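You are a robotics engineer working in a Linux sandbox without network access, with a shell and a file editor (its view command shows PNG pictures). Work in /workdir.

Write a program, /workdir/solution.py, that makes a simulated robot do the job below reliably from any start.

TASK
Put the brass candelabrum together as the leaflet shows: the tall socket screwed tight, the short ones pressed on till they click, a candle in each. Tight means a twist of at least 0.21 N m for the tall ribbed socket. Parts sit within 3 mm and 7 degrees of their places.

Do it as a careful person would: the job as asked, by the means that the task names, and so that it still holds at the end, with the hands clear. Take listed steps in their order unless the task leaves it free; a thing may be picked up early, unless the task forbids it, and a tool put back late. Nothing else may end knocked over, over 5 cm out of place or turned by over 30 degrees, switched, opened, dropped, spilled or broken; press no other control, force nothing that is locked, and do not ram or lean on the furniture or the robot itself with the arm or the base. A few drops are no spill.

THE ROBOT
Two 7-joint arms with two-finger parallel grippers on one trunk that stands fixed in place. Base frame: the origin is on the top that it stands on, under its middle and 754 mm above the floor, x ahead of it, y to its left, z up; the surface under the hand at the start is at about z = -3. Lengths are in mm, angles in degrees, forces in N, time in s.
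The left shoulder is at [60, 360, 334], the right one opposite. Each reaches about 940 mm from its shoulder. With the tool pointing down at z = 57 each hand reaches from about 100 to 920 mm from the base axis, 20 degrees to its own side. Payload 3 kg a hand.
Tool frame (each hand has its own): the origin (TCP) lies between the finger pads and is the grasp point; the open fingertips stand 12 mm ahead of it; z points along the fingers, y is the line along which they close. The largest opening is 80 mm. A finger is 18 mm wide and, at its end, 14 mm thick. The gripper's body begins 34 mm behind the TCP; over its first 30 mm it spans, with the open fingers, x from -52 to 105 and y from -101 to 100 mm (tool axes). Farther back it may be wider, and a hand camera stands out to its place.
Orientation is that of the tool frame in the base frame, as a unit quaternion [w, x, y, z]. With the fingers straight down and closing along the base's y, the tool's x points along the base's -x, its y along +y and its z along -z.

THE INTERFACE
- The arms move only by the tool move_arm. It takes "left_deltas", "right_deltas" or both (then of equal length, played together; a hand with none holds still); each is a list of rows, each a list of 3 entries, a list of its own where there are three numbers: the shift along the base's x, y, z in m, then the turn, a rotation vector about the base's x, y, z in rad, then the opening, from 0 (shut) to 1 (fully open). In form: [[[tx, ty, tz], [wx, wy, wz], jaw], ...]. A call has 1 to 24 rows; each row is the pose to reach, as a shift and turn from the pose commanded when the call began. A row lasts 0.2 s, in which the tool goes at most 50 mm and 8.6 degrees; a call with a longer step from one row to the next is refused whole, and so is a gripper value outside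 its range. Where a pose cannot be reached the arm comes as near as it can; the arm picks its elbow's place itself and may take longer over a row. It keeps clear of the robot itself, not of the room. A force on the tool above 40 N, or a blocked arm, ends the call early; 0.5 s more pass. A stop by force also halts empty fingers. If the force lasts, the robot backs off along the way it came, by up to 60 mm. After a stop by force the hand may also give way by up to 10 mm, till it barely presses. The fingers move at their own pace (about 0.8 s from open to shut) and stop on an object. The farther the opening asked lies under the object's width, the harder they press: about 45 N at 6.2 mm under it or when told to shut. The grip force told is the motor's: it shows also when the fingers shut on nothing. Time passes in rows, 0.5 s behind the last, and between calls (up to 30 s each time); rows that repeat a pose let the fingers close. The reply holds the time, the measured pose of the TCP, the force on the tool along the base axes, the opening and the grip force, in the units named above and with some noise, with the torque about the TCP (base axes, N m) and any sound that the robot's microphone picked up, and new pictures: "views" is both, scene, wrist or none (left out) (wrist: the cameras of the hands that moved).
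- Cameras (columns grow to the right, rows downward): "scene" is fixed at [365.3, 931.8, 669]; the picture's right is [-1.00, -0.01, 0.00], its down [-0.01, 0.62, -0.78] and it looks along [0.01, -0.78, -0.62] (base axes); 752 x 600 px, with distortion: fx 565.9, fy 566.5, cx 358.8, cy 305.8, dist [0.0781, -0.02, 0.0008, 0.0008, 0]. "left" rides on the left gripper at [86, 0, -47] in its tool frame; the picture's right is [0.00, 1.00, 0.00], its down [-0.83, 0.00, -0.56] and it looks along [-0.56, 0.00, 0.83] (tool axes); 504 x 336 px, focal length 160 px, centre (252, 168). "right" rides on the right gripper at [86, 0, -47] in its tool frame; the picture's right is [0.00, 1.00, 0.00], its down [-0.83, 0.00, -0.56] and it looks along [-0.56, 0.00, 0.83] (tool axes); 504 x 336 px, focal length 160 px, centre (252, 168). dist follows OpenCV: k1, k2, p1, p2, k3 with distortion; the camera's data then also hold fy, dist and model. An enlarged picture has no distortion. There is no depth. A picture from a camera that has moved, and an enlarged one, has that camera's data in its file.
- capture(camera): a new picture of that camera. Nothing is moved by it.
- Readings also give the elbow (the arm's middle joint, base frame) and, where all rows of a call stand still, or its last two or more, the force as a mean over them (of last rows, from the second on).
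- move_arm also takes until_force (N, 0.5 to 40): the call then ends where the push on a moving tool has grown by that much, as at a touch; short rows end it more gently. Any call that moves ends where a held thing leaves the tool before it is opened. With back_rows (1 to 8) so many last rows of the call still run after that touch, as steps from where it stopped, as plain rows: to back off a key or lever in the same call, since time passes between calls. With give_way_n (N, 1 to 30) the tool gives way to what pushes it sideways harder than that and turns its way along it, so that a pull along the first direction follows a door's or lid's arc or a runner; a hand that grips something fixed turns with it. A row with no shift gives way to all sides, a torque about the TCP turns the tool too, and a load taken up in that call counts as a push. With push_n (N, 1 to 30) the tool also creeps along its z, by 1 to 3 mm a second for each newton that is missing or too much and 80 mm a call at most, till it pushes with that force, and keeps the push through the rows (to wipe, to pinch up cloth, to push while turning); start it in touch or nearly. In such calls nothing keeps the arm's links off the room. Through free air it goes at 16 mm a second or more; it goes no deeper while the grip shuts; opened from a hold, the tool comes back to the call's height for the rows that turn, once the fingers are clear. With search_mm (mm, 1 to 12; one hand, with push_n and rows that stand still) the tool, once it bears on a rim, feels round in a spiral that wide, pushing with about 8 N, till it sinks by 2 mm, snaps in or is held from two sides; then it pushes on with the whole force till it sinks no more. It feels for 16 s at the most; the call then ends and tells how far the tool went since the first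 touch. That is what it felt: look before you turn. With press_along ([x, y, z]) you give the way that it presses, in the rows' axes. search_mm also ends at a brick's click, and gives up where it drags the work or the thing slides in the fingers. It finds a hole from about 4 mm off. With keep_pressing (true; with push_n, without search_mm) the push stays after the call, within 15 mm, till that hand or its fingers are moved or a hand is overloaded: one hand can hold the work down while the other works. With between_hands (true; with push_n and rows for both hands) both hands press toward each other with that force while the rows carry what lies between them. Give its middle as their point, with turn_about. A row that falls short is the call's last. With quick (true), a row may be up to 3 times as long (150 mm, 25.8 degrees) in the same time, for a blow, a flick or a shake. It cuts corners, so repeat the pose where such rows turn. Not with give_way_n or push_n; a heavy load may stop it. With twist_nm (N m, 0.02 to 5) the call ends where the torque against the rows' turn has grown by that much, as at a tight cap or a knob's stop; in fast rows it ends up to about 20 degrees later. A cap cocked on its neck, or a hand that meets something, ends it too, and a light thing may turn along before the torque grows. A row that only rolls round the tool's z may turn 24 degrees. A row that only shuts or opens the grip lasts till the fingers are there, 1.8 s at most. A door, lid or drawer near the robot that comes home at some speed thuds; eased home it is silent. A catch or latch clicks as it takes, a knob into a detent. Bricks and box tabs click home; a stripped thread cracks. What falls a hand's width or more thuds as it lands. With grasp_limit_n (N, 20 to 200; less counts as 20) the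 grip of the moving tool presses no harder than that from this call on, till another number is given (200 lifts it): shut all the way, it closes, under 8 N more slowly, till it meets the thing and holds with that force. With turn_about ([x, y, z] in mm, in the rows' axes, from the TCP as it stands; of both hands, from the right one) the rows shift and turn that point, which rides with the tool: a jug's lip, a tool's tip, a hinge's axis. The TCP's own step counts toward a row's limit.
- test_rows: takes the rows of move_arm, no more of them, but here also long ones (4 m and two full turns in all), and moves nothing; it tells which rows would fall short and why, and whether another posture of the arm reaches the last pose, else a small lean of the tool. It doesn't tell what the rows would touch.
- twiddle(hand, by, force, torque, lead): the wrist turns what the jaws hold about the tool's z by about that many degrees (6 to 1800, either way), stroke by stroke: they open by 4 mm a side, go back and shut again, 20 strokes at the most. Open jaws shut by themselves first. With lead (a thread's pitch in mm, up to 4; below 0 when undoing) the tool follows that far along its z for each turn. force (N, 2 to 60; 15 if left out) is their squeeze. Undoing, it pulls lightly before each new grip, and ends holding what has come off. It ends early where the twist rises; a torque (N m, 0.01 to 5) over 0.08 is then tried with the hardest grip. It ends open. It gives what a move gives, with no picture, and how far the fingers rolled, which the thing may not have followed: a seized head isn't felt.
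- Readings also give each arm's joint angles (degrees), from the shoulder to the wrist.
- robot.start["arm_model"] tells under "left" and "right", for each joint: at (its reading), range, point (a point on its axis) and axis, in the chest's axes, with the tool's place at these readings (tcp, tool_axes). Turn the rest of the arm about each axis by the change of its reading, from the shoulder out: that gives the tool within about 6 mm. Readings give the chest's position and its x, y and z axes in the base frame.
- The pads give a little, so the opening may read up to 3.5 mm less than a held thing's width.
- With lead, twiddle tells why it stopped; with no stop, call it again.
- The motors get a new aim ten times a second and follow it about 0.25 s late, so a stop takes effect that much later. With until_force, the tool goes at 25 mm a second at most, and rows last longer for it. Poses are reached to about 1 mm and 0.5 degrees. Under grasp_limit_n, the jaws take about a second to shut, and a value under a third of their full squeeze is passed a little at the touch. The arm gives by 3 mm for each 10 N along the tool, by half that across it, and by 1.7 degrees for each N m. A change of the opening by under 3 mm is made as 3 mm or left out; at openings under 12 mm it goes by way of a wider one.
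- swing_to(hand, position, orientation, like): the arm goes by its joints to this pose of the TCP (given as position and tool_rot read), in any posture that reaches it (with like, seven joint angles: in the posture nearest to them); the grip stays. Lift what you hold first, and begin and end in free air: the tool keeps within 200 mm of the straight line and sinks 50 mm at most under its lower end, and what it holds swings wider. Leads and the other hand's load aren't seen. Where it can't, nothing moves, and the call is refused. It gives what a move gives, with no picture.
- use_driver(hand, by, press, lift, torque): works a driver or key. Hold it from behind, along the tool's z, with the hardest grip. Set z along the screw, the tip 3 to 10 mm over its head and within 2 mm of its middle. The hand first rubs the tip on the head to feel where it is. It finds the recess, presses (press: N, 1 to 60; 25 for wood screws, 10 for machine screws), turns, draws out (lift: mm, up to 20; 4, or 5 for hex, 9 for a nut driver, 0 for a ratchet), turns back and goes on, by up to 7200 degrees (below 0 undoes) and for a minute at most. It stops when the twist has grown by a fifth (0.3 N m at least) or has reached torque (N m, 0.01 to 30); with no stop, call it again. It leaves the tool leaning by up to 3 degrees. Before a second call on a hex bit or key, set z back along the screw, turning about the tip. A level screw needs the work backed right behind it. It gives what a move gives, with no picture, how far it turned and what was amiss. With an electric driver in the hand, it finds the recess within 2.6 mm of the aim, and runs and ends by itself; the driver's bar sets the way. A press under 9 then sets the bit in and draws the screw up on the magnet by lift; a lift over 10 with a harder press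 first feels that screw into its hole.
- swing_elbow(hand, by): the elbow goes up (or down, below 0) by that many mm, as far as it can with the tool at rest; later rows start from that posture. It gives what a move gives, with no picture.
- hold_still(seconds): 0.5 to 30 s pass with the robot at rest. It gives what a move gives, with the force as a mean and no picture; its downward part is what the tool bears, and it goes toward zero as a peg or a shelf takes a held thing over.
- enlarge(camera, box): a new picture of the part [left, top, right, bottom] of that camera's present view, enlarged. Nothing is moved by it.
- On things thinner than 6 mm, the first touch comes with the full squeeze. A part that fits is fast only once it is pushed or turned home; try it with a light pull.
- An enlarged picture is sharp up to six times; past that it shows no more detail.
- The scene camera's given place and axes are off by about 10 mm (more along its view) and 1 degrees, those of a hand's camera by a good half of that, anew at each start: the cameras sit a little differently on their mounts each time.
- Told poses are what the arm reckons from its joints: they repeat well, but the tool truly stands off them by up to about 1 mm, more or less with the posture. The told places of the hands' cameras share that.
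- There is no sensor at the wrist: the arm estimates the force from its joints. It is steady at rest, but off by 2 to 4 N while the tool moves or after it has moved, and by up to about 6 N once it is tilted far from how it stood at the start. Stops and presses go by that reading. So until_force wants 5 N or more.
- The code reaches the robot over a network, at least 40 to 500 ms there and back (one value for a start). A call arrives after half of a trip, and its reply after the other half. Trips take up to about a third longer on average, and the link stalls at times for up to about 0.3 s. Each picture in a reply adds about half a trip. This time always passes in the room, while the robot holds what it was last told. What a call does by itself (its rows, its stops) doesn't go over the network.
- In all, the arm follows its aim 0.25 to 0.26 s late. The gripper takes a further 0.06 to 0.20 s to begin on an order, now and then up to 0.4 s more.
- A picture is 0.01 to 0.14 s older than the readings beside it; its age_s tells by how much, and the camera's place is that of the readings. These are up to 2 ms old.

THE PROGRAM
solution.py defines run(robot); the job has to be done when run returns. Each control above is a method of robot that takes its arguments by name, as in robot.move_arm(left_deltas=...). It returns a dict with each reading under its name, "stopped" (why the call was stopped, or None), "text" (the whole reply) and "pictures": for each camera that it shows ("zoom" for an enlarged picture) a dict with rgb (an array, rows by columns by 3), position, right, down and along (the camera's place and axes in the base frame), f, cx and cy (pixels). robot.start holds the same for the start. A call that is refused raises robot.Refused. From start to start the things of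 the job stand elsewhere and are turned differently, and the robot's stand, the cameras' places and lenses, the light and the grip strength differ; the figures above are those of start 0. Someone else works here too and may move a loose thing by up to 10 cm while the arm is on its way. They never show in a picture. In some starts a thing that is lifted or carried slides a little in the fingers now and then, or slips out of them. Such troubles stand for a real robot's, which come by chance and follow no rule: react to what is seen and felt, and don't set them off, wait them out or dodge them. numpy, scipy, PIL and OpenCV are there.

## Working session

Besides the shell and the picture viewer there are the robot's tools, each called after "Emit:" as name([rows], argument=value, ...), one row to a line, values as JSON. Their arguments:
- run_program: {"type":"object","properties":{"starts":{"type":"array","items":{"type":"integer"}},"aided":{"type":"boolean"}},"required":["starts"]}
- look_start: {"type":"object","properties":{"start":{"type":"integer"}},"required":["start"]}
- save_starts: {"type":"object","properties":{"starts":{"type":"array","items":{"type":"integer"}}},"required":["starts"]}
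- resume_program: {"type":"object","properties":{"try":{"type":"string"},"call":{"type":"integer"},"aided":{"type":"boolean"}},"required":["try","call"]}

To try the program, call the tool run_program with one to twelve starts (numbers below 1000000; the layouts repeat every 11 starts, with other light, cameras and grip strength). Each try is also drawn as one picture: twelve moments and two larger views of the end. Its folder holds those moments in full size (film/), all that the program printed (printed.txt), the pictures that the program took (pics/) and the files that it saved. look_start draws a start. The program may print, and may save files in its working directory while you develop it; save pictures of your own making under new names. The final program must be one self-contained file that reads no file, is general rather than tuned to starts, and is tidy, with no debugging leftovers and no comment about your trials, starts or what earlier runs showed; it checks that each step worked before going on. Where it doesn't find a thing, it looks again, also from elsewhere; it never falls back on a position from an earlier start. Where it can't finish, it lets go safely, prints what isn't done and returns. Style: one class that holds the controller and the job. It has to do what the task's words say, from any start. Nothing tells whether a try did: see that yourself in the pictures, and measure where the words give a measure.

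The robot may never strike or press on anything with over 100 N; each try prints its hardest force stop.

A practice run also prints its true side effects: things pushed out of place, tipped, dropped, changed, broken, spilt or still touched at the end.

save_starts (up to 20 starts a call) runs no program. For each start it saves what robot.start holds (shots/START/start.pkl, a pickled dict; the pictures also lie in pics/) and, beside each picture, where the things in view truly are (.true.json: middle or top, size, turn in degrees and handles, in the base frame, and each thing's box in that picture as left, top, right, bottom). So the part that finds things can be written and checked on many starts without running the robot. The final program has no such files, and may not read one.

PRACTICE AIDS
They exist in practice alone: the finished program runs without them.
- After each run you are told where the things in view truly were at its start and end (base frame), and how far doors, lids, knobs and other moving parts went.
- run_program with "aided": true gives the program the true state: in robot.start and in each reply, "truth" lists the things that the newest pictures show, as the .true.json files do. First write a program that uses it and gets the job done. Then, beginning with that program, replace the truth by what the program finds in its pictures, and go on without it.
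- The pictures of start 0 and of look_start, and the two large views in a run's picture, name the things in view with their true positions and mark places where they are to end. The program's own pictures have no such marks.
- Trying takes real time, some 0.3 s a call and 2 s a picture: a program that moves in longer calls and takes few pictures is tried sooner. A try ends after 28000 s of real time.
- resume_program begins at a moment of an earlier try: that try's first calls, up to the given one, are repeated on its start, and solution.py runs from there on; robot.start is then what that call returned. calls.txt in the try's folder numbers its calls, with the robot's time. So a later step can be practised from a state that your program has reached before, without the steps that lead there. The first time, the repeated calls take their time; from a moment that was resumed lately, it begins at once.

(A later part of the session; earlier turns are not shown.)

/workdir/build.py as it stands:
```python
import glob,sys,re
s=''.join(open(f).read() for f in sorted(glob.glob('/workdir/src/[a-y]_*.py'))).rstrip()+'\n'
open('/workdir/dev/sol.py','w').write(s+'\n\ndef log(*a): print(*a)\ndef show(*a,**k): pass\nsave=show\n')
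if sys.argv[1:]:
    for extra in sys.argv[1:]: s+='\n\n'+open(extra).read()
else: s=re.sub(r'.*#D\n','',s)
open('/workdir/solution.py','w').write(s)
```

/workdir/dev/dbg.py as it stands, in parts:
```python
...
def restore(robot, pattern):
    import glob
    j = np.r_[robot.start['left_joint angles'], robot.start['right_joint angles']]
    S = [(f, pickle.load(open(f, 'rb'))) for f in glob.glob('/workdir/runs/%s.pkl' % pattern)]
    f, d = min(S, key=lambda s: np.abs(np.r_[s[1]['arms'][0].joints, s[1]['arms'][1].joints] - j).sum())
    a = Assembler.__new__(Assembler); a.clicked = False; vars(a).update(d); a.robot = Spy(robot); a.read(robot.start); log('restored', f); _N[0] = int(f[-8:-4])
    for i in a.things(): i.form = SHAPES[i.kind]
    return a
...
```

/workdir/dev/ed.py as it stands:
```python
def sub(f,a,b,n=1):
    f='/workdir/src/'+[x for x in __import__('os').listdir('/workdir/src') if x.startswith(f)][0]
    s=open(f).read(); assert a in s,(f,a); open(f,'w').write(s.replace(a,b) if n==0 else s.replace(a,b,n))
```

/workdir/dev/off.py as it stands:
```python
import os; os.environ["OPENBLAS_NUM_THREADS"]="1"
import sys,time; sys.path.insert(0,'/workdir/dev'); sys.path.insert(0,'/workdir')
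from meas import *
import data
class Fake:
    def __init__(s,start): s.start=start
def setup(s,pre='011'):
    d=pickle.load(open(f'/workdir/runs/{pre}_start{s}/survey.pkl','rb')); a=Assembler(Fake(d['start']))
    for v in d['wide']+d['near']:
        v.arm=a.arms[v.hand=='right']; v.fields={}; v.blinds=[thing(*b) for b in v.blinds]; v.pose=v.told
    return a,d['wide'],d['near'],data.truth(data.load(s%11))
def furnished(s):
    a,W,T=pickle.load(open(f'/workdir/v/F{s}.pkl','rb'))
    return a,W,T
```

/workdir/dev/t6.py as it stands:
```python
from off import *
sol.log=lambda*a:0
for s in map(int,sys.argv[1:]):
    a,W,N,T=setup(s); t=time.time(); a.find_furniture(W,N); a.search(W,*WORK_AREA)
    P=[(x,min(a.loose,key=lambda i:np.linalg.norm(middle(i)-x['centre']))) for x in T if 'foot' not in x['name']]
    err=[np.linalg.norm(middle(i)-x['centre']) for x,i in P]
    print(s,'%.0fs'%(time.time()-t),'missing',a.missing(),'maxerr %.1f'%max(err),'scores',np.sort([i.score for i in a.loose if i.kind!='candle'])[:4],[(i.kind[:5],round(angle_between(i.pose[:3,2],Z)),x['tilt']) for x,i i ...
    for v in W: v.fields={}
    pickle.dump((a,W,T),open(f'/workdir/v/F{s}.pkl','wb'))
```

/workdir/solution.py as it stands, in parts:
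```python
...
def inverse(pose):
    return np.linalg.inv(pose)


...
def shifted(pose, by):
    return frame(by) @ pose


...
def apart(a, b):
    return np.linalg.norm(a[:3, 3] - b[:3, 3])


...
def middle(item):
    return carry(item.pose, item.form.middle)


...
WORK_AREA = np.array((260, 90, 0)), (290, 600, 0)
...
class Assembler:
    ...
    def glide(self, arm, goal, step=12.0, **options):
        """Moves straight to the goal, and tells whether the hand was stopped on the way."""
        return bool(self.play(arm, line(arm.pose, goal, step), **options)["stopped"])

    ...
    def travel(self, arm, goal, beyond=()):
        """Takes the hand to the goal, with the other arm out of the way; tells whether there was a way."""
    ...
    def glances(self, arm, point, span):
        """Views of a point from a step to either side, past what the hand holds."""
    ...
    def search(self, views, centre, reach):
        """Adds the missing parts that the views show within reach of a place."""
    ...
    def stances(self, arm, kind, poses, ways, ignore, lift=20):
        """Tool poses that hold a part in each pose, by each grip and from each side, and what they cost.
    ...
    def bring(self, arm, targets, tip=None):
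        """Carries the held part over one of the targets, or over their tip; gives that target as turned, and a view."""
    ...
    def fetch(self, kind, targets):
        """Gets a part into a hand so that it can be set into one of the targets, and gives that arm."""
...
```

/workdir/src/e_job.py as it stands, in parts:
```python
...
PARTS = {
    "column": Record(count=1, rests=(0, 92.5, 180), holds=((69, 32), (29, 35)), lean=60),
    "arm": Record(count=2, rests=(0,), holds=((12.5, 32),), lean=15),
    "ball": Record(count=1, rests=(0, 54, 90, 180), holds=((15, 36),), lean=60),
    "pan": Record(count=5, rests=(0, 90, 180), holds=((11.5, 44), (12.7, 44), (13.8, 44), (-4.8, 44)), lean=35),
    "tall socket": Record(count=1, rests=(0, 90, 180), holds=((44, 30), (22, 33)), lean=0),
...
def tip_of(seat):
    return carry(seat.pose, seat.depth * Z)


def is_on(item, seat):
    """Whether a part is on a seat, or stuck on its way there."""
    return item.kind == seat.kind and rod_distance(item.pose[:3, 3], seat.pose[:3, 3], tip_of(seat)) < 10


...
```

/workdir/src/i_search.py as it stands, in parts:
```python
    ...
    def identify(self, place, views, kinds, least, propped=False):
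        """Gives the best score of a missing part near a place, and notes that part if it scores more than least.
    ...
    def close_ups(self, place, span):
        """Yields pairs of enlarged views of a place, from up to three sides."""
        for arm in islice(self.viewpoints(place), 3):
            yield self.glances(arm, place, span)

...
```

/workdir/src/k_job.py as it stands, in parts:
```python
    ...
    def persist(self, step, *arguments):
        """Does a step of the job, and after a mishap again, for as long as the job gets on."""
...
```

```bash
cd /workdir/dev && cat > x.py <<'E'
from ed import sub
sub('k_','''        near = tip_of(seat) - 10 * Z, 32
        target, first = self.bring(arm, seat.targets, tip_of(seat))
        seat.near = True
''','''        near = tip_of(seat) - 10 * Z, 32
        target, first = self.bring(arm, seat.targets, tip_of(seat))
''')
sub('k_','''            tool = target @ inverse(arm.grip)
            for over, step in ((7, 3), (3, 1)):
                self.glide(arm, shifted(tool, (tip_of(seat)[2] - target[2, 3] + over) * Z), step)
''','''            tool, depth = target @ inverse(arm.grip), tip_of(seat)[2] - target[2, 3]
            for over, step in ((7, 3), (3, 1)):
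                self.glide(arm, shifted(tool, (depth + over) * Z), step)
''')
sub('k_','''max(tool[2, 3] + 4, tool[2, 3] + (tip_of(seat) - target[:3, 3])[2] - (2.5 if "socket" in seat.kind else 35))''','''tool[2, 3] + max(4, depth - (2.5 if "socket" in seat.kind else 35))''')
sub('k_','''        arm = next(arm for arm in self.arms if not arm.resting)
        self.travel(arm, shifted(arm.pose, 50 * Z))
        views = self.glances(arm, middle(branches[0]), 260)
''','''        views = sum(islice(self.close_ups(middle(branches[0]), 260), 2), [])
''')
sub('k_','for yaw in (-4, -2, 0, 2, 4)]','for yaw in (0, -2, 2, -4, 4)]')
sub('k_','''    def fetch(self, kind, targets):
        """Gets a part into a hand so that it can be set into one of the targets, and gives that arm."""
''','''    def fetch(self, seat):
        """Gets a part into a hand so that it can be set onto the seat, and gives that arm."""
        kind, targets = seat.kind, seat.targets
''')
sub('k_','if apart(item.pose, targets[0]) < 45] or items','if is_on(item, seat)] or items')
sub('k_','self.fetch(seat.kind, seat.targets)','self.fetch(seat)')
sub('j_','''                    setting.update(zip(new, self.stances(arm, kind, goals, [ways[w] for w in new], (), 50)[1].min(2).T))
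''','''                    cost = self.stances(arm, kind, goals, [ways[w] for w in new], items * (len(items) == 1), 50)[1]
                    setting.update(zip(new, cost.min(2).T))
''')
sub('h_','self.search(wide, *WORK_AREA)','self.persist(self.search, wide, *WORK_AREA)')
E
python3 x.py; cd ..; sed -i "s/a.clicked = False; vars(a).update(d)/a.seat = None; a.tried = []; a.searched = []; vars(a).update(d)/" dev/dbg.py; python3 build.py; python3 -m pyflakes solution.py 2>/dev/null; awk 'length>120{print FILENAME": "FNR": "length}' solution.py; cat dev/t9.py
```

```text
solution.py: 1090: 122
solution.py: 1404: 121
solution.py: 1455: 121
from off import *
sol.log=lambda*a:0
def d(p): return '%s%.0f t%.0f %s'%(p.arm.name[0],p.cost,angle_between(p.tool[:3,2],-Z),'w%d'%p.way.width if p.way.skew else 'l%d'%p.way.lean)
for s in map(int,sys.argv[1:]):
    a,W,T=furnished(s); t=time.time(); out=[]
    for i in a.things(): i.form=SHAPES[i.kind]
    for arm in a.arms:
        arm.joints=postures(arm.model,arm.rest[None])[0][0]; arm.pose=arm.rest
    def add(kind,base,offset,depth):
        pose=base.pose@offset
        targets = [shifted(pose, short * Z) for short in range(0, 60, 5) if short < max(depth - 35, 1)]
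        o=''
        for k in range(6):
            items=[i for i in a.loose if i.kind==kind]; it=items[0]
            plans=direct=a.plans(items,targets,lean=PARTS[kind].lean)
            if not direct or direct[0].cost>16:
                poses,on=a.stopovers(kind,targets); plans=sorted(direct+a.plans(items,poses,on),key=lambda p:p.cost)
            if not plans:
                try: others,item=a.in_the_way(items)
                except RuntimeError: o+='NONE %s %.0f'%([middle(i).round().tolist() for i in items],np.min(on)); break
                others=[x for x in others if x.kind==others[0].kind]
                poses,on=a.stopovers(others[0].kind,(),[middle(item)]); plans=a.plans(others,poses,on); o+='CLEAR '+others[0].kind
                if not plans: o+='FAIL'; break
            p=plans[0]; it=p.item
            if any(p is x for x in direct): 
                if o or p.cost>11: o+=d(p)
                break
            o+='['+d(p)+' >%.0f]'%angle_between(p.goals[0][:3,2],Z); p.item.pose=p.goals[0]
        if o: out.append(kind[:5]+':'+o)
        a.loose.remove(it); it.pose=pose; a.built.append(it); return it
    B=[add(k,a.foot,frame(h*Z)@turn(Z,y),175-h) for k,h,y in (("column", 30, 0), ("arm", 100, 0), ("arm", 116, 90), ("ball", 132, 0), ("pan", 162, 0), ("tall socket", 165, 0))]
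    for b in B[1:3]:
        for x in (-100,100): add('pan',b,frame((x,0,16)),13.5)
    S=[add('short socket',b,frame((x,0,19)),10.5) for b in B[1:3] for x in (-100,100)]
    for b in S: add('candle',b,frame(18*Z),22)
    add('candle',B[5],frame(34*Z),22)
    print(s,'%.0fs'%(time.time()-t),' | '.join(out),flush=True)
```

```bash
cd /workdir && python3 build.py dev/dbg.py && cd dev && sed -i 's/a.find_furniture(W,N); a.search/a.find_furniture(W,N); a.close_ups=lambda *k: iter(()); a.search/; s/^    pickle.dump.*$//' t6.py && python3 t6.py 1 10 && python3 t9.py 0 2 4 8
```

```text
1 77s missing ['arm', 'pan', 'tall socket'] maxerr 95.1 scores [0.59 0.64 0.65 0.66] [('ball', 0, 24), ('candl', 0, 90)]
10 64s missing ['arm', 'pan'] maxerr 213.5 scores [0.58 0.59 0.63 0.63] []Traceback (most recent call last):
  File "/workdir/dev/t9.py", line 31, in <module>
    B=[add(k,a.foot,frame(h*Z)@turn(Z,y),175-h) for k,h,y in (("column", 30, 0), ("arm", 100, 0), ("arm", 116, 90), ("ball", 132, 0), ("pan", 162, 0), ("tall socket", 165, 0))]
       ~~~^^^^^^^^^^^^^^^^^^^^^^^^^^^^^^^^^^^^^
  File "/workdir/dev/t9.py", line 15, in add
    plans=direct=a.plans(items,targets,lean=PARTS[kind].lean)
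                 ~~~~~~~^^^^^^^^^^^^^^^^^^^^^^^^^^^^^^^^^^^^^
  File "/workdir/dev/sol.py", line 1111, in plans
    tools, taking = (part[0] for part in self.stances(arm, kind, [item.pose], ways, [item]))
                                         ~~~~~~~~~~~~^^^^^^^^^^^^^^^^^^^^^^^^^^^^^^^^^^^^^^
  File "/workdir/dev/sol.py", line 1101, in stances
    cost[alive] += (weight + 0.01) * self.ease(arm, moved, hand_balls(width + PLAY), ignore)
                                     ~~~~~~~~~^^^^^^^^^^^^^^^^^^^^^^^^^^^^^^^^^^^^^^^^^^^^^^
  File "/workdir/dev/sol.py", line 752, in ease
    for pose in self.tried:
                ^^^^^^^^^^
AttributeError: 'Assembler' object has no attribute 'tried'
```

```bash
cd /workdir/dev && cat > x.py <<'E'
from ed import sub
sub('i_','''            for tilt in range(10, 180, 16) if propped else PARTS[kind].rests:
''','''            astride = kind in ("ball", "pan") and len(heights) > 1
            for tilt in (*PARTS[kind].rests, *(range(10, 180, 16) if propped else [24] * astride)):
''')
sub('i_','''else item.score / 2
''','''else item.score / 2
            item.score += 0.1 * (item.kind == "arm")  # its thin tubes show faint edges
''')
sub('i_','''            spot.promise += self.identify(spot.place, views, spot.kinds, 0.57)
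            spot.promise -= 0.12 * sum(np.linalg.norm(spot.place - place) < 15 for place in self.searched)
''','''            distrust = 0.12 * sum(np.linalg.norm((spot.place - place)[:2]) < 20 for place in self.searched)
            spot.promise += self.identify(spot.place, views, spot.kinds, 0.6 + distrust) - distrust
''')
sub('i_','''            for propped in (False, True):
                if self.identify(spot.place, near, spot.kinds, 0.52, propped) > 0.52:
                    break
''','''            if self.identify(spot.place, near, spot.kinds, 0.62) <= 0.62:
                self.identify(spot.place, near, spot.kinds, 0.52, propped=True)
''')
sub('j_','''            self.loose.remove(item)
            raise RuntimeError(f"the {item.kind} is not where it was")
''','''            self.loose.remove(item)
            self.searched.append(middle(item))
            raise RuntimeError(f"the {item.kind} is not where it was")
''')
E
python3 x.py; sed -i "s/^    return a,W,T/    a.tried=[];a.searched=[];a.seat=None; return a,W,T/" off.py; cd ..; python3 build.py dev/dbg.py; cd dev; (python3 t6.py 1 10 & python3 t9.py 0 2 4 8 9; wait)
```

```text
0 81s tall :[l26 t30 l60 >90][l14 t45 l45 >0]r2 t0 l0 | pan:[l26 t52 l52 >90]l8 t55 l35 | short:[r22 t30 l60 >0]r4 t15 l15 | short:[l27 t15 l75 >90][l16 t45 l45 >0]r3 t0 l0 | short:[l28 t0 w44 >90][l16 t45 l45 >0]r3 t0 l0 | short:[l30 t15 l105 >90][l16 t45 l45 >0]r3 t0 l0
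1 49s missing ['pan', 'tall socket'] maxerr 86.9 scores [0.62 0.64 0.65 0.66] [('candl', 0, 90)]
10 48s missing ['column', 'pan'] maxerr 112.1 scores [0.62 0.63 0.63 0.64] [('ball', 0, 93)]
2 79s ball:[l24 t15 l75 >90]l9 t55 l35 | tall :[r16 t45 l45 >0]r2 t0 l0 | pan:l13 t35 l35 | pan:[l24 t26 l45 >90]l9 t55 l35 | short:[l27 t15 l75 >90][l16 t45 l45 >0]r3 t0 l0 | short:[l28 t15 w44 >90][l16 t45 l45 >0]r3 t0 l0 | short:[l29 t0 l90 >90][l17 t45 l45 >0]r4 t0 l0 | short:[l28 t0 w44 >90][l16 t45 l45 >0]r3 t0 l0Traceback (most recent call last):
  File "/workdir/dev/t9.py", line 33, in <module>
    for x in (-100,100): add('pan',b,frame((x,0,16)),13.5)
                         ~~~^^^^^^^^^^^^^^^^^^^^^^^^^^^^^^
  File "/workdir/dev/t9.py", line 22, in add
    poses,on=a.stopovers(others[0].kind,(),[middle(item)]); plans=a.plans(others,poses,on); o+='CLEAR '+others[0].kind
                         ~~~~~~^^^
IndexError: list index out of range
```

Emit:
run_program(starts=[22,23,24,25,26,27,28,29,30,31,32])

```text
start 22: the program crashed; ended at 194 s after 142 calls; force stops 0; side effects: none; picture: runs/025_start22/film.png
truly, at the start (base frame, mm): candelabrum foot middle [377.0, 104.0, 80.0], turned -19.0 degrees; tall column middle [331.0, 477.0, 37.0], turned -99.0 degrees; brass ball middle [259.0, 553.0, 7.0], turned -135.0 degrees; curved arm middle [449.0, 358.0, 17.0], turned -99.0 degrees; curved arm middle [388.0, 367.0, 17.0], turned -99.0 degrees; drip pan middle [232.0, 289.0, 7.0], turned 140.0 degrees; short candle middle [381.0, -103.0, 52.0], turned -100.0 degrees; drip pan middle [323.0, 403.0, 7.0], turned -89.0 degrees; short candle middle [372.0, -154.0, 52.0], turned -100.0 degrees; drip pan middle [250.0, 378.0, 7.0], turned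 -99.0 degrees; short candle middle [363.0, -206.0, 52.0], turned -100.0 degrees; drip pan middle [306.0, 250.0, 7.0], turned -82.0 degrees; short candle middle [354.0, -257.0, 52.0], turned -100.0 degrees; drip pan middle [147.0, -272.0, 7.0], turned -179.0 degrees; short candle middle [345.0, -308.0, 52.0], turned -100.0 degrees; tall ribbed socket middle [316.0, -152.0, 19.0], turned -151.0 degrees
truly, at the end (base frame, mm): candelabrum foot middle [377.0, 104.0, 80.0], turned -19.0 degrees; tall column middle [378.0, 104.0, 57.0], turned -163.0 degrees; brass ball middle [259.0, 553.0, 7.0], turned -135.0 degrees; curved arm middle [449.0, 358.0, 17.0], turned -99.0 degrees; curved arm middle [388.0, 367.0, 17.0], turned -99.0 degrees; drip pan middle [232.0, 289.0, 7.0], turned 140.0 degrees; short candle middle [381.0, -103.0, 52.0], turned -100.0 degrees; drip pan middle [323.0, 403.0, 7.0], turned -89.0 degrees; short candle middle [372.0, -154.0, 52.0], turned -100.0 degrees; drip pan middle [250.0, 378.0, 7.0], turned -99.0 degrees; short candle middle [363.0, -206.0, 52.0], turned -100.0 degrees; drip pan middle [306.0, 250.0, 7.0], turned -82.0 degrees; short candle middle [354.0, -257.0, 52.0], turned -100.0 degrees; short candle middle [345.0, -308.0, 52.0], turned -100.0 degrees; tall ribbed socket middle [316.0, -152.0, 19.0], turned -151.0 degrees; short socket middle [278.0, -226.0, 17.0], turned 88.0 degrees
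TypeError("can't multiply sequence by non-int of type 'numpy.bool'")

start 23: the program crashed; ended at 193 s after 141 calls; force stops 0; side effects: none; picture: runs/025_start23/film.png
truly, at the start (base frame, mm): candelabrum foot middle [217.0, 102.0, 79.0], turned -35.0 degrees; tall column middle [321.0, 506.0, 37.0], turned -99.0 degrees; brass ball middle [221.0, 529.0, 17.0], turned -105.0 degrees; curved arm middle [439.0, 387.0, 17.0], turned -99.0 degrees; curved arm middle [378.0, 396.0, 17.0], turned -99.0 degrees; drip pan middle [315.0, 432.0, 6.0], turned -99.0 degrees; short candle middle [371.0, -75.0, 52.0], turned -98.0 degrees; drip pan middle [303.0, 358.0, 6.0], turned -99.0 degrees; short candle middle [364.0, -126.0, 52.0], turned -98.0 degrees; drip pan middle [199.0, 437.0, 5.0], turned -33.0 degrees; short candle middle [357.0, -178.0, 52.0], turned -98.0 degrees; drip pan middle [202.0, 342.0, 6.0], turned 159.0 degrees; short candle middle [350.0, -229.0, 52.0], turned -98.0 degrees; drip pan middle [175.0, -181.0, 6.0], turned -61.0 degrees; short candle middle [343.0, -281.0, 52.0], turned -98.0 degrees; tall ribbed socket middle [424.0, -234.0, 8.0], turned -1.0 degrees
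truly, at the end (base frame, mm): candelabrum foot middle [217.0, 102.0, 79.0], turned -35.0 degrees; tall column middle [218.0, 102.0, 57.0], turned -178.0 degrees; brass ball middle [221.0, 529.0, 17.0], turned -105.0 degrees; curved arm middle [439.0, 387.0, 17.0], turned -99.0 degrees; curved arm middle [378.0, 396.0, 17.0], turned -99.0 degrees; drip pan middle [315.0, 432.0, 6.0], turned -99.0 degrees; short candle middle [371.0, -75.0, 52.0], turned -98.0 degrees; drip pan middle [303.0, 358.0, 6.0], turned -99.0 degrees; short candle middle [364.0, -126.0, 52.0], turned -98.0 degrees; drip pan middle [199.0, 437.0, 5.0], turned -33.0 degrees; short candle middle [357.0, -178.0, 52.0], turned -98.0 degrees; drip pan middle [202.0, 342.0, 6.0], turned 159.0 degrees; short candle middle [350.0, -229.0, 52.0], turned -98.0 degrees; drip pan middle [175.0, -181.0, 6.0], turned -61.0 degrees; short candle middle [343.0, -281.0, 52.0], turned -98.0 degrees; tall ribbed socket middle [424.0, -234.0, 8.0], turned -1.0 degrees
TypeError("can't multiply sequence by non-int of type 'numpy.bool'")

start 24: the program crashed; ended at 190 s after 123 calls; force stops 0; side effects: none; picture: runs/025_start24/film.png
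truly, at the start (base frame, mm): candelabrum foot middle [226.0, -7.0, 87.0], turned 156.0 degrees; tall column middle [311.0, 377.0, 44.0], turned -95.0 degrees; brass ball middle [218.0, 454.0, 17.0], turned 176.0 degrees; curved arm middle [437.0, 266.0, 24.0], turned -95.0 degrees; curved arm middle [375.0, 271.0, 24.0], turned -95.0 degrees; drip pan middle [204.0, 222.0, 14.0], turned -122.0 degrees; short candle middle [393.0, -198.0, 59.0], turned -95.0 degrees; drip pan middle [303.0, 227.0, 14.0], turned -95.0 degrees; short candle middle [388.0, -250.0, 59.0], turned -95.0 degrees; drip pan middle [232.0, 363.0, 14.0], turned 169.0 degrees; short candle middle [384.0, -302.0, 59.0], turned -95.0 degrees; drip pan middle [278.0, 137.0, 11.0], turned -147.0 degrees; short candle middle [379.0, -354.0, 59.0], turned -95.0 degrees; drip pan middle [193.0, -250.0, 14.0], turned 73.0 degrees; short candle middle [375.0, -406.0, 59.0], turned -95.0 degrees; tall ribbed socket middle [328.0, -212.0, 26.0], turned -173.0 degrees
truly, at the end (base frame, mm): candelabrum foot middle [226.0, -7.0, 87.0], turned 156.0 degrees; tall column middle [226.0, -6.0, 64.0], turned 0.0 degrees; brass ball middle [218.0, 454.0, 17.0], turned 176.0 degrees; curved arm middle [437.0, 266.0, 24.0], turned -95.0 degrees; curved arm middle [375.0, 271.0, 24.0], turned -95.0 degrees; drip pan middle [204.0, 222.0, 14.0], turned -122.0 degrees; short candle middle [393.0, -198.0, 59.0], turned -95.0 degrees; drip pan middle [303.0, 227.0, 14.0], turned -95.0 degrees; short candle middle [388.0, -250.0, 59.0], turned -95.0 degrees; drip pan middle [232.0, 363.0, 14.0], turned 169.0 degrees; short candle middle [384.0, -302.0, 59.0], turned -95.0 degrees; drip pan middle [278.0,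 137.0, 11.0], turned -147.0 degrees; short candle middle [379.0, -354.0, 59.0], turned -95.0 degrees; drip pan middle [193.0, -250.0, 14.0], turned 73.0 degrees; tall ribbed socket middle [328.0, -212.0, 26.0], turned -173.0 degrees; short socket middle [274.0, -244.0, 24.0], turned 47.0 degrees
TypeError("can't multiply sequence by non-int of type 'numpy.bool'")

start 25: the program crashed; ended at 261 s after 192 calls; force stops 0; side effects: none; picture: runs/025_start25/film.png
truly, at the start (base frame, mm): candelabrum foot middle [296.0, 114.0, 78.0], turned -159.0 degrees; tall column middle [262.0, 520.0, 36.0], turned 156.0 degrees; brass ball middle [151.0, 545.0, 6.0], turned -168.0 degrees; curved arm middle [419.0, 389.0, 15.0], turned -91.0 degrees; curved arm middle [357.0, 390.0, 15.0], turned -91.0 degrees; drip pan middle [290.0, 416.0, 5.0], turned -91.0 degrees; short candle middle [409.0, -76.0, 51.0], turned -91.0 degrees; drip pan middle [289.0, 341.0, 5.0], turned -91.0 degrees; short candle middle [409.0, -128.0, 51.0], turned -91.0 degrees; drip pan middle [208.0, 406.0, 5.0], turned -90.0 degrees; short candle middle [408.0, -180.0, 51.0], turned -91.0 degrees; drip pan middle [270.0, 259.0, 5.0], turned -5.0 degrees; short candle middle [407.0, -232.0, 51.0], turned -91.0 degrees; drip pan middle [185.0, -103.0, 5.0], turned 39.0 degrees; short candle middle [407.0, -284.0, 51.0], turned -91.0 degrees; tall ribbed socket middle [345.0, -65.0, 17.0], turned 104.0 degrees
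truly, at the end (base frame, mm): candelabrum foot middle [296.0, 114.0, 78.0], turned -159.0 degrees; tall column middle [297.0, 115.0, 56.0], turned 41.0 degrees; brass ball middle [151.0, 545.0, 6.0], turned -168.0 degrees; curved arm middle [419.0, 389.0, 15.0], turned -91.0 degrees; curved arm middle [357.0, 390.0, 15.0], turned -91.0 degrees; drip pan middle [290.0, 416.0, 5.0], turned -91.0 degrees; short candle middle [409.0, -76.0, 51.0], turned -91.0 degrees; drip pan middle [289.0, 341.0, 5.0], turned -91.0 degrees; short candle middle [409.0, -128.0, 51.0], turned -91.0 degrees; drip pan middle [208.0, 406.0, 5.0], turned -90.0 degrees; short candle middle [408.0, -180.0, 51.0], turned -91.0 degrees; drip pan middle [270.0, 259.0, 5.0], turned -5.0 degrees; drip pan middle [185.0, -103.0, 5.0], turned 39.0 degrees; tall ribbed socket middle [345.0, -65.0, 17.0], turned 104.0 degrees; short socket middle [330.0, -198.0, 16.0], turned -133.0 degrees; short socket middle [136.0, -222.0, 6.0], turned -21.0 degrees
TypeError("can't multiply sequence by non-int of type 'numpy.bool'")

start 26: the program crashed; ended at 191 s after 119 calls; force stops 0; side effects: none; picture: runs/025_start26/film.png
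truly, at the start (base frame, mm): candelabrum foot middle [238.0, 105.0, 86.0], turned -3.0 degrees; tall column middle [217.0, 555.0, 33.0], turned 132.0 degrees; brass ball middle [205.0, 498.0, 23.0], turned -90.0 degrees; curved arm middle [411.0, 399.0, 23.0], turned -90.0 degrees; curved arm middle [349.0, 399.0, 23.0], turned -90.0 degrees; drip pan middle [281.0, 423.0, 13.0], turned -90.0 degrees; short candle middle [433.0, -64.0, 58.0], turned -90.0 degrees; drip pan middle [280.0, 307.0, 13.0], turned 74.0 degrees; short candle middle [433.0, -116.0, 58.0], turned -90.0 degrees; drip pan middle [162.0, 430.0, 10.0], turned 140.0 degrees; short candle middle [433.0, -168.0, 58.0], turned -90.0 degrees; drip pan middle [208.0, 326.0, 13.0], turned 60.0 degrees; short candle middle [432.0, -220.0, 58.0], turned -90.0 degrees; drip pan middle [127.0, -172.0, 3.0], turned -15.0 degrees; short candle middle [432.0, -272.0, 58.0], turned -90.0 degrees; tall ribbed socket middle [372.0, -46.0, 25.0], turned 145.0 degrees
truly, at the end (base frame, mm): candelabrum foot middle [238.0, 105.0, 86.0], turned -3.0 degrees; tall column middle [239.0, 106.0, 63.0], turned 84.0 degrees; brass ball middle [205.0, 498.0, 23.0], turned -90.0 degrees; curved arm middle [411.0, 399.0, 23.0], turned -90.0 degrees; curved arm middle [349.0, 399.0, 23.0], turned -90.0 degrees; drip pan middle [281.0, 423.0, 13.0], turned -90.0 degrees; short candle middle [433.0, -64.0, 58.0], turned -90.0 degrees; drip pan middle [280.0, 307.0, 13.0], turned 74.0 degrees; short candle middle [433.0, -116.0, 58.0], turned -90.0 degrees; drip pan middle [162.0, 430.0, 10.0], turned 140.0 degrees; drip pan middle [208.0, 326.0, 13.0], turned 60.0 degrees; drip pan middle [127.0, -172.0, 3.0],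 turned -15.0 degrees; tall ribbed socket middle [372.0, -46.0, 25.0], turned 145.0 degrees; short socket middle [391.0, -114.0, 23.0], turned 62.0 degrees; short socket middle [228.0, -194.0, 23.0], turned -143.0 degrees; spray bottle trigger middle [394.0, -565.0, 224.0], turned to -0.0 degrees (shut 0.0, open 20.0)
truly, parts that move: spray bottle trigger turns from 0 (shut) to 20 (open) degrees: -0 at the start, -0 to -0 on the way, -0 at the end
TypeError("can't multiply sequence by non-int of type 'numpy.bool'")

start 27: the program crashed; ended at 198 s after 162 calls; force stops 0; side effects: none; picture: runs/025_start27/film.png
truly, at the start (base frame, mm): candelabrum foot middle [365.0, 78.0, 78.0], turned 157.0 degrees; tall column middle [240.0, 575.0, 25.0], turned 125.0 degrees; brass ball middle [328.0, 565.0, 8.0], turned -15.0 degrees; curved arm middle [477.0, 358.0, 15.0], turned -102.0 degrees; curved arm middle [398.0, 305.0, 15.0], turned 80.0 degrees; drip pan middle [428.0, 506.0, 5.0], turned -110.0 degrees; short candle middle [374.0, -86.0, 50.0], turned -102.0 degrees; drip pan middle [339.0, 337.0, 5.0], turned -102.0 degrees; short candle middle [363.0, -137.0, 50.0], turned -102.0 degrees; drip pan middle [269.0, 441.0, 5.0], turned 44.0 degrees; short candle middle [352.0, -188.0, 50.0], turned -102.0 degrees; drip pan middle [263.0, 359.0, 5.0], turned 39.0 degrees; short candle middle [342.0, -238.0, 50.0], turned -102.0 degrees; short candle middle [331.0, -289.0, 50.0], turned -102.0 degrees; tall ribbed socket middle [248.0, -84.0, 17.0], turned 166.0 degrees; short socket middle [273.0, -195.0, 15.0], turned -86.0 degrees
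truly, at the end (base frame, mm): candelabrum foot middle [365.0, 78.0, 78.0], turned 157.0 degrees; tall column middle [366.0, 78.0, 55.0], turned 71.0 degrees; brass ball middle [328.0, 565.0, 8.0], turned -15.0 degrees; curved arm middle [477.0, 358.0, 15.0], turned -102.0 degrees; curved arm middle [398.0, 305.0, 15.0], turned 80.0 degrees; drip pan middle [428.0, 506.0, 5.0], turned -110.0 degrees; short candle middle [374.0, -86.0, 50.0], turned -102.0 degrees; drip pan middle [339.0, 337.0, 5.0], turned -102.0 degrees; short candle middle [363.0, -137.0, 50.0], turned -102.0 degrees; drip pan middle [269.0, 441.0, 5.0], turned 44.0 degrees; short candle middle [352.0, -188.0, 50.0], turned -102.0 degrees; drip pan middle [263.0, 359.0, 5.0], turned 39.0 degrees; short candle middle [342.0, -238.0, 50.0], turned -102.0 degrees; short candle middle [331.0, -289.0, 50.0], turned -102.0 degrees; tall ribbed socket middle [248.0, -84.0, 17.0], turned 166.0 degrees; short socket middle [273.0, -195.0, 15.0], turned -86.0 degrees
TypeError("can't multiply sequence by non-int of type 'numpy.bool'")

start 28: the program crashed; ended at 189 s after 152 calls; force stops 0; side effects: none; picture: runs/025_start28/film.png
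truly, at the start (base frame, mm): candelabrum foot middle [230.0, 119.0, 80.0], turned -118.0 degrees; brass ball middle [261.0, 482.0, 17.0], turned -38.0 degrees; curved arm middle [397.0, 392.0, 17.0], turned -89.0 degrees; curved arm middle [335.0, 391.0, 17.0], turned -89.0 degrees; drip pan middle [267.0, 415.0, 7.0], turned -89.0 degrees; short candle middle [397.0, -74.0, 52.0], turned -89.0 degrees; drip pan middle [267.0, 340.0, 7.0], turned -89.0 degrees; short candle middle [398.0, -126.0, 52.0], turned -89.0 degrees; drip pan middle [197.0, 379.0, 7.0], turned -89.0 degrees; short candle middle [399.0, -178.0, 52.0], turned -89.0 degrees; drip pan middle [174.0, 292.0, 7.0], turned -154.0 degrees; short candle middle [399.0, -230.0, 52.0], turned -89.0 degrees; drip pan middle [207.0, -91.0, 7.0], turned -89.0 degrees; short candle middle [400.0, -282.0, 52.0], turned -89.0 degrees; tall ribbed socket middle [268.0, -110.0, 19.0], turned 121.0 degrees; short socket middle [330.0, -142.0, 17.0], turned -125.0 degrees
truly, at the end (base frame, mm): candelabrum foot middle [230.0, 119.0, 80.0], turned -118.0 degrees; tall column middle [230.0, 119.0, 57.0], turned 21.0 degrees; brass ball middle [261.0, 482.0, 17.0], turned -38.0 degrees; curved arm middle [397.0, 392.0, 17.0], turned -89.0 degrees; curved arm middle [335.0, 391.0, 17.0], turned -89.0 degrees; drip pan middle [267.0, 415.0, 7.0], turned -89.0 degrees; short candle middle [397.0, -74.0, 52.0], turned -89.0 degrees; drip pan middle [267.0, 340.0, 7.0], turned -89.0 degrees; short candle middle [398.0, -126.0, 52.0], turned -89.0 degrees; drip pan middle [197.0, 379.0, 7.0], turned -89.0 degrees; short candle middle [399.0, -178.0, 52.0], turned -89.0 degrees; drip pan middle [174.0, 292.0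, 7.0], turned -154.0 degrees; short candle middle [399.0, -230.0, 52.0], turned -89.0 degrees; drip pan middle [207.0, -91.0, 7.0], turned -89.0 degrees; short candle middle [400.0, -282.0, 52.0], turned -89.0 degrees; tall ribbed socket middle [268.0, -110.0, 19.0], turned 121.0 degrees
TypeError("can't multiply sequence by non-int of type 'numpy.bool'")

start 29: the program crashed; ended at 170 s after 125 calls; force stops 0; side effects: none; picture: runs/025_start29/film.png
truly, at the start (base frame, mm): candelabrum foot middle [250.0, 138.0, 81.0], turned 114.0 degrees; tall column middle [206.0, 523.0, 39.0], turned -27.0 degrees; brass ball middle [124.0, 507.0, 11.0], turned 19.0 degrees; curved arm middle [380.0, 407.0, 18.0], turned -91.0 degrees; curved arm middle [314.0, 365.0, 18.0], turned -97.0 degrees; drip pan middle [250.0, 433.0, 8.0], turned -91.0 degrees; short candle middle [371.0, -59.0, 54.0], turned -91.0 degrees; drip pan middle [224.0, 364.0, 8.0], turned 86.0 degrees; short candle middle [370.0, -111.0, 54.0], turned -91.0 degrees; drip pan middle [158.0, 426.0, 8.0], turned -176.0 degrees; short candle middle [370.0, -163.0, 54.0], turned -91.0 degrees; drip pan middle [169.0, 296.0, 8.0], turned 149.0 degrees; short candle middle [369.0, -215.0, 54.0], turned -91.0 degrees; short candle middle [369.0, -267.0, 54.0], turned -91.0 degrees; tall ribbed socket middle [317.0, -82.0, 20.0], turned -106.0 degrees; short socket middle [275.0, -153.0, 24.0], turned -91.0 degrees
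truly, at the end (base frame, mm): candelabrum foot middle [250.0, 138.0, 81.0], turned 114.0 degrees; tall column middle [250.0, 138.0, 59.0], turned -123.0 degrees; brass ball middle [124.0, 507.0, 11.0], turned 19.0 degrees; curved arm middle [380.0, 407.0, 18.0], turned -91.0 degrees; curved arm middle [314.0, 365.0, 18.0], turned -97.0 degrees; drip pan middle [250.0, 433.0, 8.0], turned -91.0 degrees; short candle middle [371.0, -59.0, 54.0], turned -91.0 degrees; drip pan middle [224.0, 364.0, 8.0], turned 86.0 degrees; drip pan middle [158.0, 426.0, 8.0], turned -176.0 degrees; drip pan middle [169.0, 296.0, 8.0], turned 149.0 degrees; short candle middle [369.0, -267.0, 54.0], turned -91.0 degrees; tall ribbed socket middle [317.0, -82.0, 20.0], turned -106.0 degrees; short socket middle [275.0, -153.0, 24.0], turned -91.0 degrees; short socket middle [170.0, -238.0, 19.0], turned 165.0 degrees; candle board middle [270.0, -162.0, 10.0], turned -91.0 degrees; brass parts board middle [275.0, 408.0, -1.0], turned -91.0 degrees
TypeError("can't multiply sequence by non-int of type 'numpy.bool'")

start 30: the program crashed; ended at 233 s after 170 calls; force stops 0; side effects: none; picture: runs/025_start30/film.png
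truly, at the start (base frame, mm): candelabrum foot middle [263.0, 109.0, 83.0], turned -109.0 degrees; tall column middle [262.0, 530.0, 40.0], turned 55.0 degrees; brass ball middle [202.0, 529.0, 20.0], turned -2.0 degrees; curved arm middle [422.0, 411.0, 20.0], turned -96.0 degrees; curved arm middle [360.0, 417.0, 20.0], turned -96.0 degrees; drip pan middle [295.0, 449.0, 10.0], turned -96.0 degrees; short candle middle [371.0, -52.0, 55.0], turned -96.0 degrees; drip pan middle [288.0, 374.0, 10.0], turned -96.0 degrees; short candle middle [366.0, -104.0, 55.0], turned -96.0 degrees; drip pan middle [189.0, 433.0, 10.0], turned -10.0 degrees; short candle middle [360.0, -156.0, 55.0], turned -96.0 degrees; drip pan middle [226.0, 291.0, 8.0], turned -50.0 degrees; short candle middle [355.0, -207.0, 55.0], turned -96.0 degrees; short candle middle [350.0, -259.0, 55.0], turned -96.0 degrees; tall ribbed socket middle [253.0, -68.0, 22.0], turned 89.0 degrees; short socket middle [310.0, -72.0, 20.0], turned -148.0 degrees
truly, at the end (base frame, mm): candelabrum foot middle [263.0, 109.0, 83.0], turned -109.0 degrees; tall column middle [263.0, 110.0, 60.0], turned -20.0 degrees; brass ball middle [202.0, 529.0, 20.0], turned -2.0 degrees; curved arm middle [422.0, 411.0, 20.0], turned -96.0 degrees; curved arm middle [360.0, 417.0, 20.0], turned -96.0 degrees; drip pan middle [295.0, 449.0, 10.0], turned -96.0 degrees; short candle middle [371.0, -52.0, 55.0], turned -96.0 degrees; drip pan middle [288.0, 374.0, 10.0], turned -96.0 degrees; drip pan middle [189.0, 433.0, 10.0], turned -10.0 degrees; drip pan middle [226.0, 291.0, 8.0], turned -50.0 degrees; short candle middle [350.0, -259.0, 55.0], turned -96.0 degrees; tall ribbed socket middle [253.0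, -68.0, 22.0], turned 89.0 degrees; short socket middle [310.0, -72.0, 20.0], turned -148.0 degrees; short socket middle [309.0, -223.0, 20.0], turned -71.0 degrees; short socket middle [168.0, -210.0, 20.0], turned -167.0 degrees; short socket middle [129.0, -107.0, 20.0], turned 176.0 degrees
TypeError("can't multiply sequence by non-int of type 'numpy.bool'")

start 31: the program crashed; ended at 199 s after 158 calls; force stops 0; side effects: none; picture: runs/025_start31/film.png
truly, at the start (base frame, mm): candelabrum foot middle [379.0, 153.0, 80.0], turned 178.0 degrees; curved arm middle [435.0, 418.0, 18.0], turned -95.0 degrees; curved arm middle [373.0, 424.0, 18.0], turned -95.0 degrees; drip pan middle [314.0, 444.0, 7.0], turned -160.0 degrees; short candle middle [386.0, -46.0, 53.0], turned -95.0 degrees; drip pan middle [315.0, 371.0, 7.0], turned 78.0 degrees; short candle middle [381.0, -97.0, 53.0], turned -95.0 degrees; drip pan middle [219.0, 443.0, 7.0], turned 26.0 degrees; short candle middle [377.0, -149.0, 53.0], turned -95.0 degrees; drip pan middle [236.0, 333.0, 7.0], turned 142.0 degrees; short candle middle [372.0, -201.0, 53.0], turned -95.0 degrees; drip pan middle [254.0, -139.0, 7.0], turned -123.0 degrees; short candle middle [367.0, -253.0, 53.0], turned -95.0 degrees; tall ribbed socket middle [266.0, -9.0, 19.0], turned -154.0 degrees; short socket middle [321.0, -87.0, 18.0], turned -148.0 degrees; short socket middle [308.0, -209.0, 18.0], turned 152.0 degrees
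truly, at the end (base frame, mm): candelabrum foot middle [379.0, 153.0, 80.0], turned 178.0 degrees; tall column middle [379.0, 153.0, 58.0], turned -147.0 degrees; curved arm middle [435.0, 418.0, 18.0], turned -95.0 degrees; curved arm middle [373.0, 424.0, 18.0], turned -95.0 degrees; short candle middle [386.0, -46.0, 53.0], turned -95.0 degrees; short candle middle [381.0, -97.0, 53.0], turned -95.0 degrees; drip pan middle [219.0, 443.0, 7.0], turned 26.0 degrees; short candle middle [377.0, -149.0, 53.0], turned -95.0 degrees; drip pan middle [236.0, 333.0, 7.0], turned 142.0 degrees; short candle middle [372.0, -201.0, 53.0], turned -95.0 degrees; drip pan middle [254.0, -139.0, 7.0], turned -123.0 degrees; short candle middle [367.0, -253.0, 53.0], turned -95.0 degrees; tall ribbed socket middle [266.0, -9.0, 19.0], turned -154.0 degrees; short socket middle [321.0, -87.0, 18.0], turned -148.0 degrees; short socket middle [308.0, -209.0, 18.0], turned 152.0 degrees; short socket middle [243.0, -68.0, 18.0], turned -33.0 degrees
TypeError("can't multiply sequence by non-int of type 'numpy.bool'")

start 32: the program crashed; ended at 268 s after 193 calls; force stops 0; side effects: none; picture: runs/025_start32/film.png
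truly, at the start (base frame, mm): candelabrum foot middle [261.0, 118.0, 84.0], turned 51.0 degrees; tall column middle [250.0, 626.0, 13.0], turned -28.0 degrees; brass ball middle [265.0, 515.0, 21.0], turned -104.0 degrees; curved arm middle [440.0, 369.0, 21.0], turned -104.0 degrees; curved arm middle [380.0, 384.0, 21.0], turned -104.0 degrees; drip pan middle [320.0, 424.0, 11.0], turned -104.0 degrees; short candle middle [323.0, -82.0, 56.0], turned -104.0 degrees; drip pan middle [309.0, 337.0, 11.0], turned -171.0 degrees; short candle middle [310.0, -133.0, 56.0], turned -104.0 degrees; drip pan middle [243.0, 451.0, 11.0], turned 39.0 degrees; short candle middle [298.0, -183.0, 56.0], turned -104.0 degrees; drip pan middle [193.0, 362.0, 11.0], turned 15.0 degrees; short candle middle [285.0, -234.0, 56.0], turned -104.0 degrees; drip pan middle [97.0, -66.0, 11.0], turned -85.0 degrees; short candle middle [273.0, -284.0, 56.0], turned -104.0 degrees; tall ribbed socket middle [272.0, -86.0, 23.0], turned -85.0 degrees
truly, at the end (base frame, mm): candelabrum foot middle [261.0, 118.0, 84.0], turned 51.0 degrees; tall column middle [261.0, 119.0, 61.0], turned 130.0 degrees; brass ball middle [265.0, 515.0, 21.0], turned -104.0 degrees; curved arm middle [440.0, 369.0, 21.0], turned -104.0 degrees; curved arm middle [380.0, 384.0, 21.0], turned -104.0 degrees; drip pan middle [320.0, 424.0, 11.0], turned -104.0 degrees; drip pan middle [309.0, 337.0, 11.0], turned -171.0 degrees; short candle middle [310.0, -133.0, 56.0], turned -104.0 degrees; drip pan middle [243.0, 451.0, 11.0], turned 39.0 degrees; short candle middle [298.0, -183.0, 56.0], turned -104.0 degrees; drip pan middle [193.0, 362.0, 11.0], turned 15.0 degrees; short candle middle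 [285.0, -234.0, 56.0], turned -104.0 degrees; drip pan middle [97.0, -66.0, 11.0], turned -85.0 degrees; short candle middle [273.0, -284.0, 56.0], turned -104.0 degrees; tall ribbed socket middle [275.0, -85.0, 22.0], turned 5.0 degrees; short socket middle [172.0, -247.0, 21.0], turned 96.0 degrees
TypeError("can't multiply sequence by non-int of type 'numpy.bool'")
```

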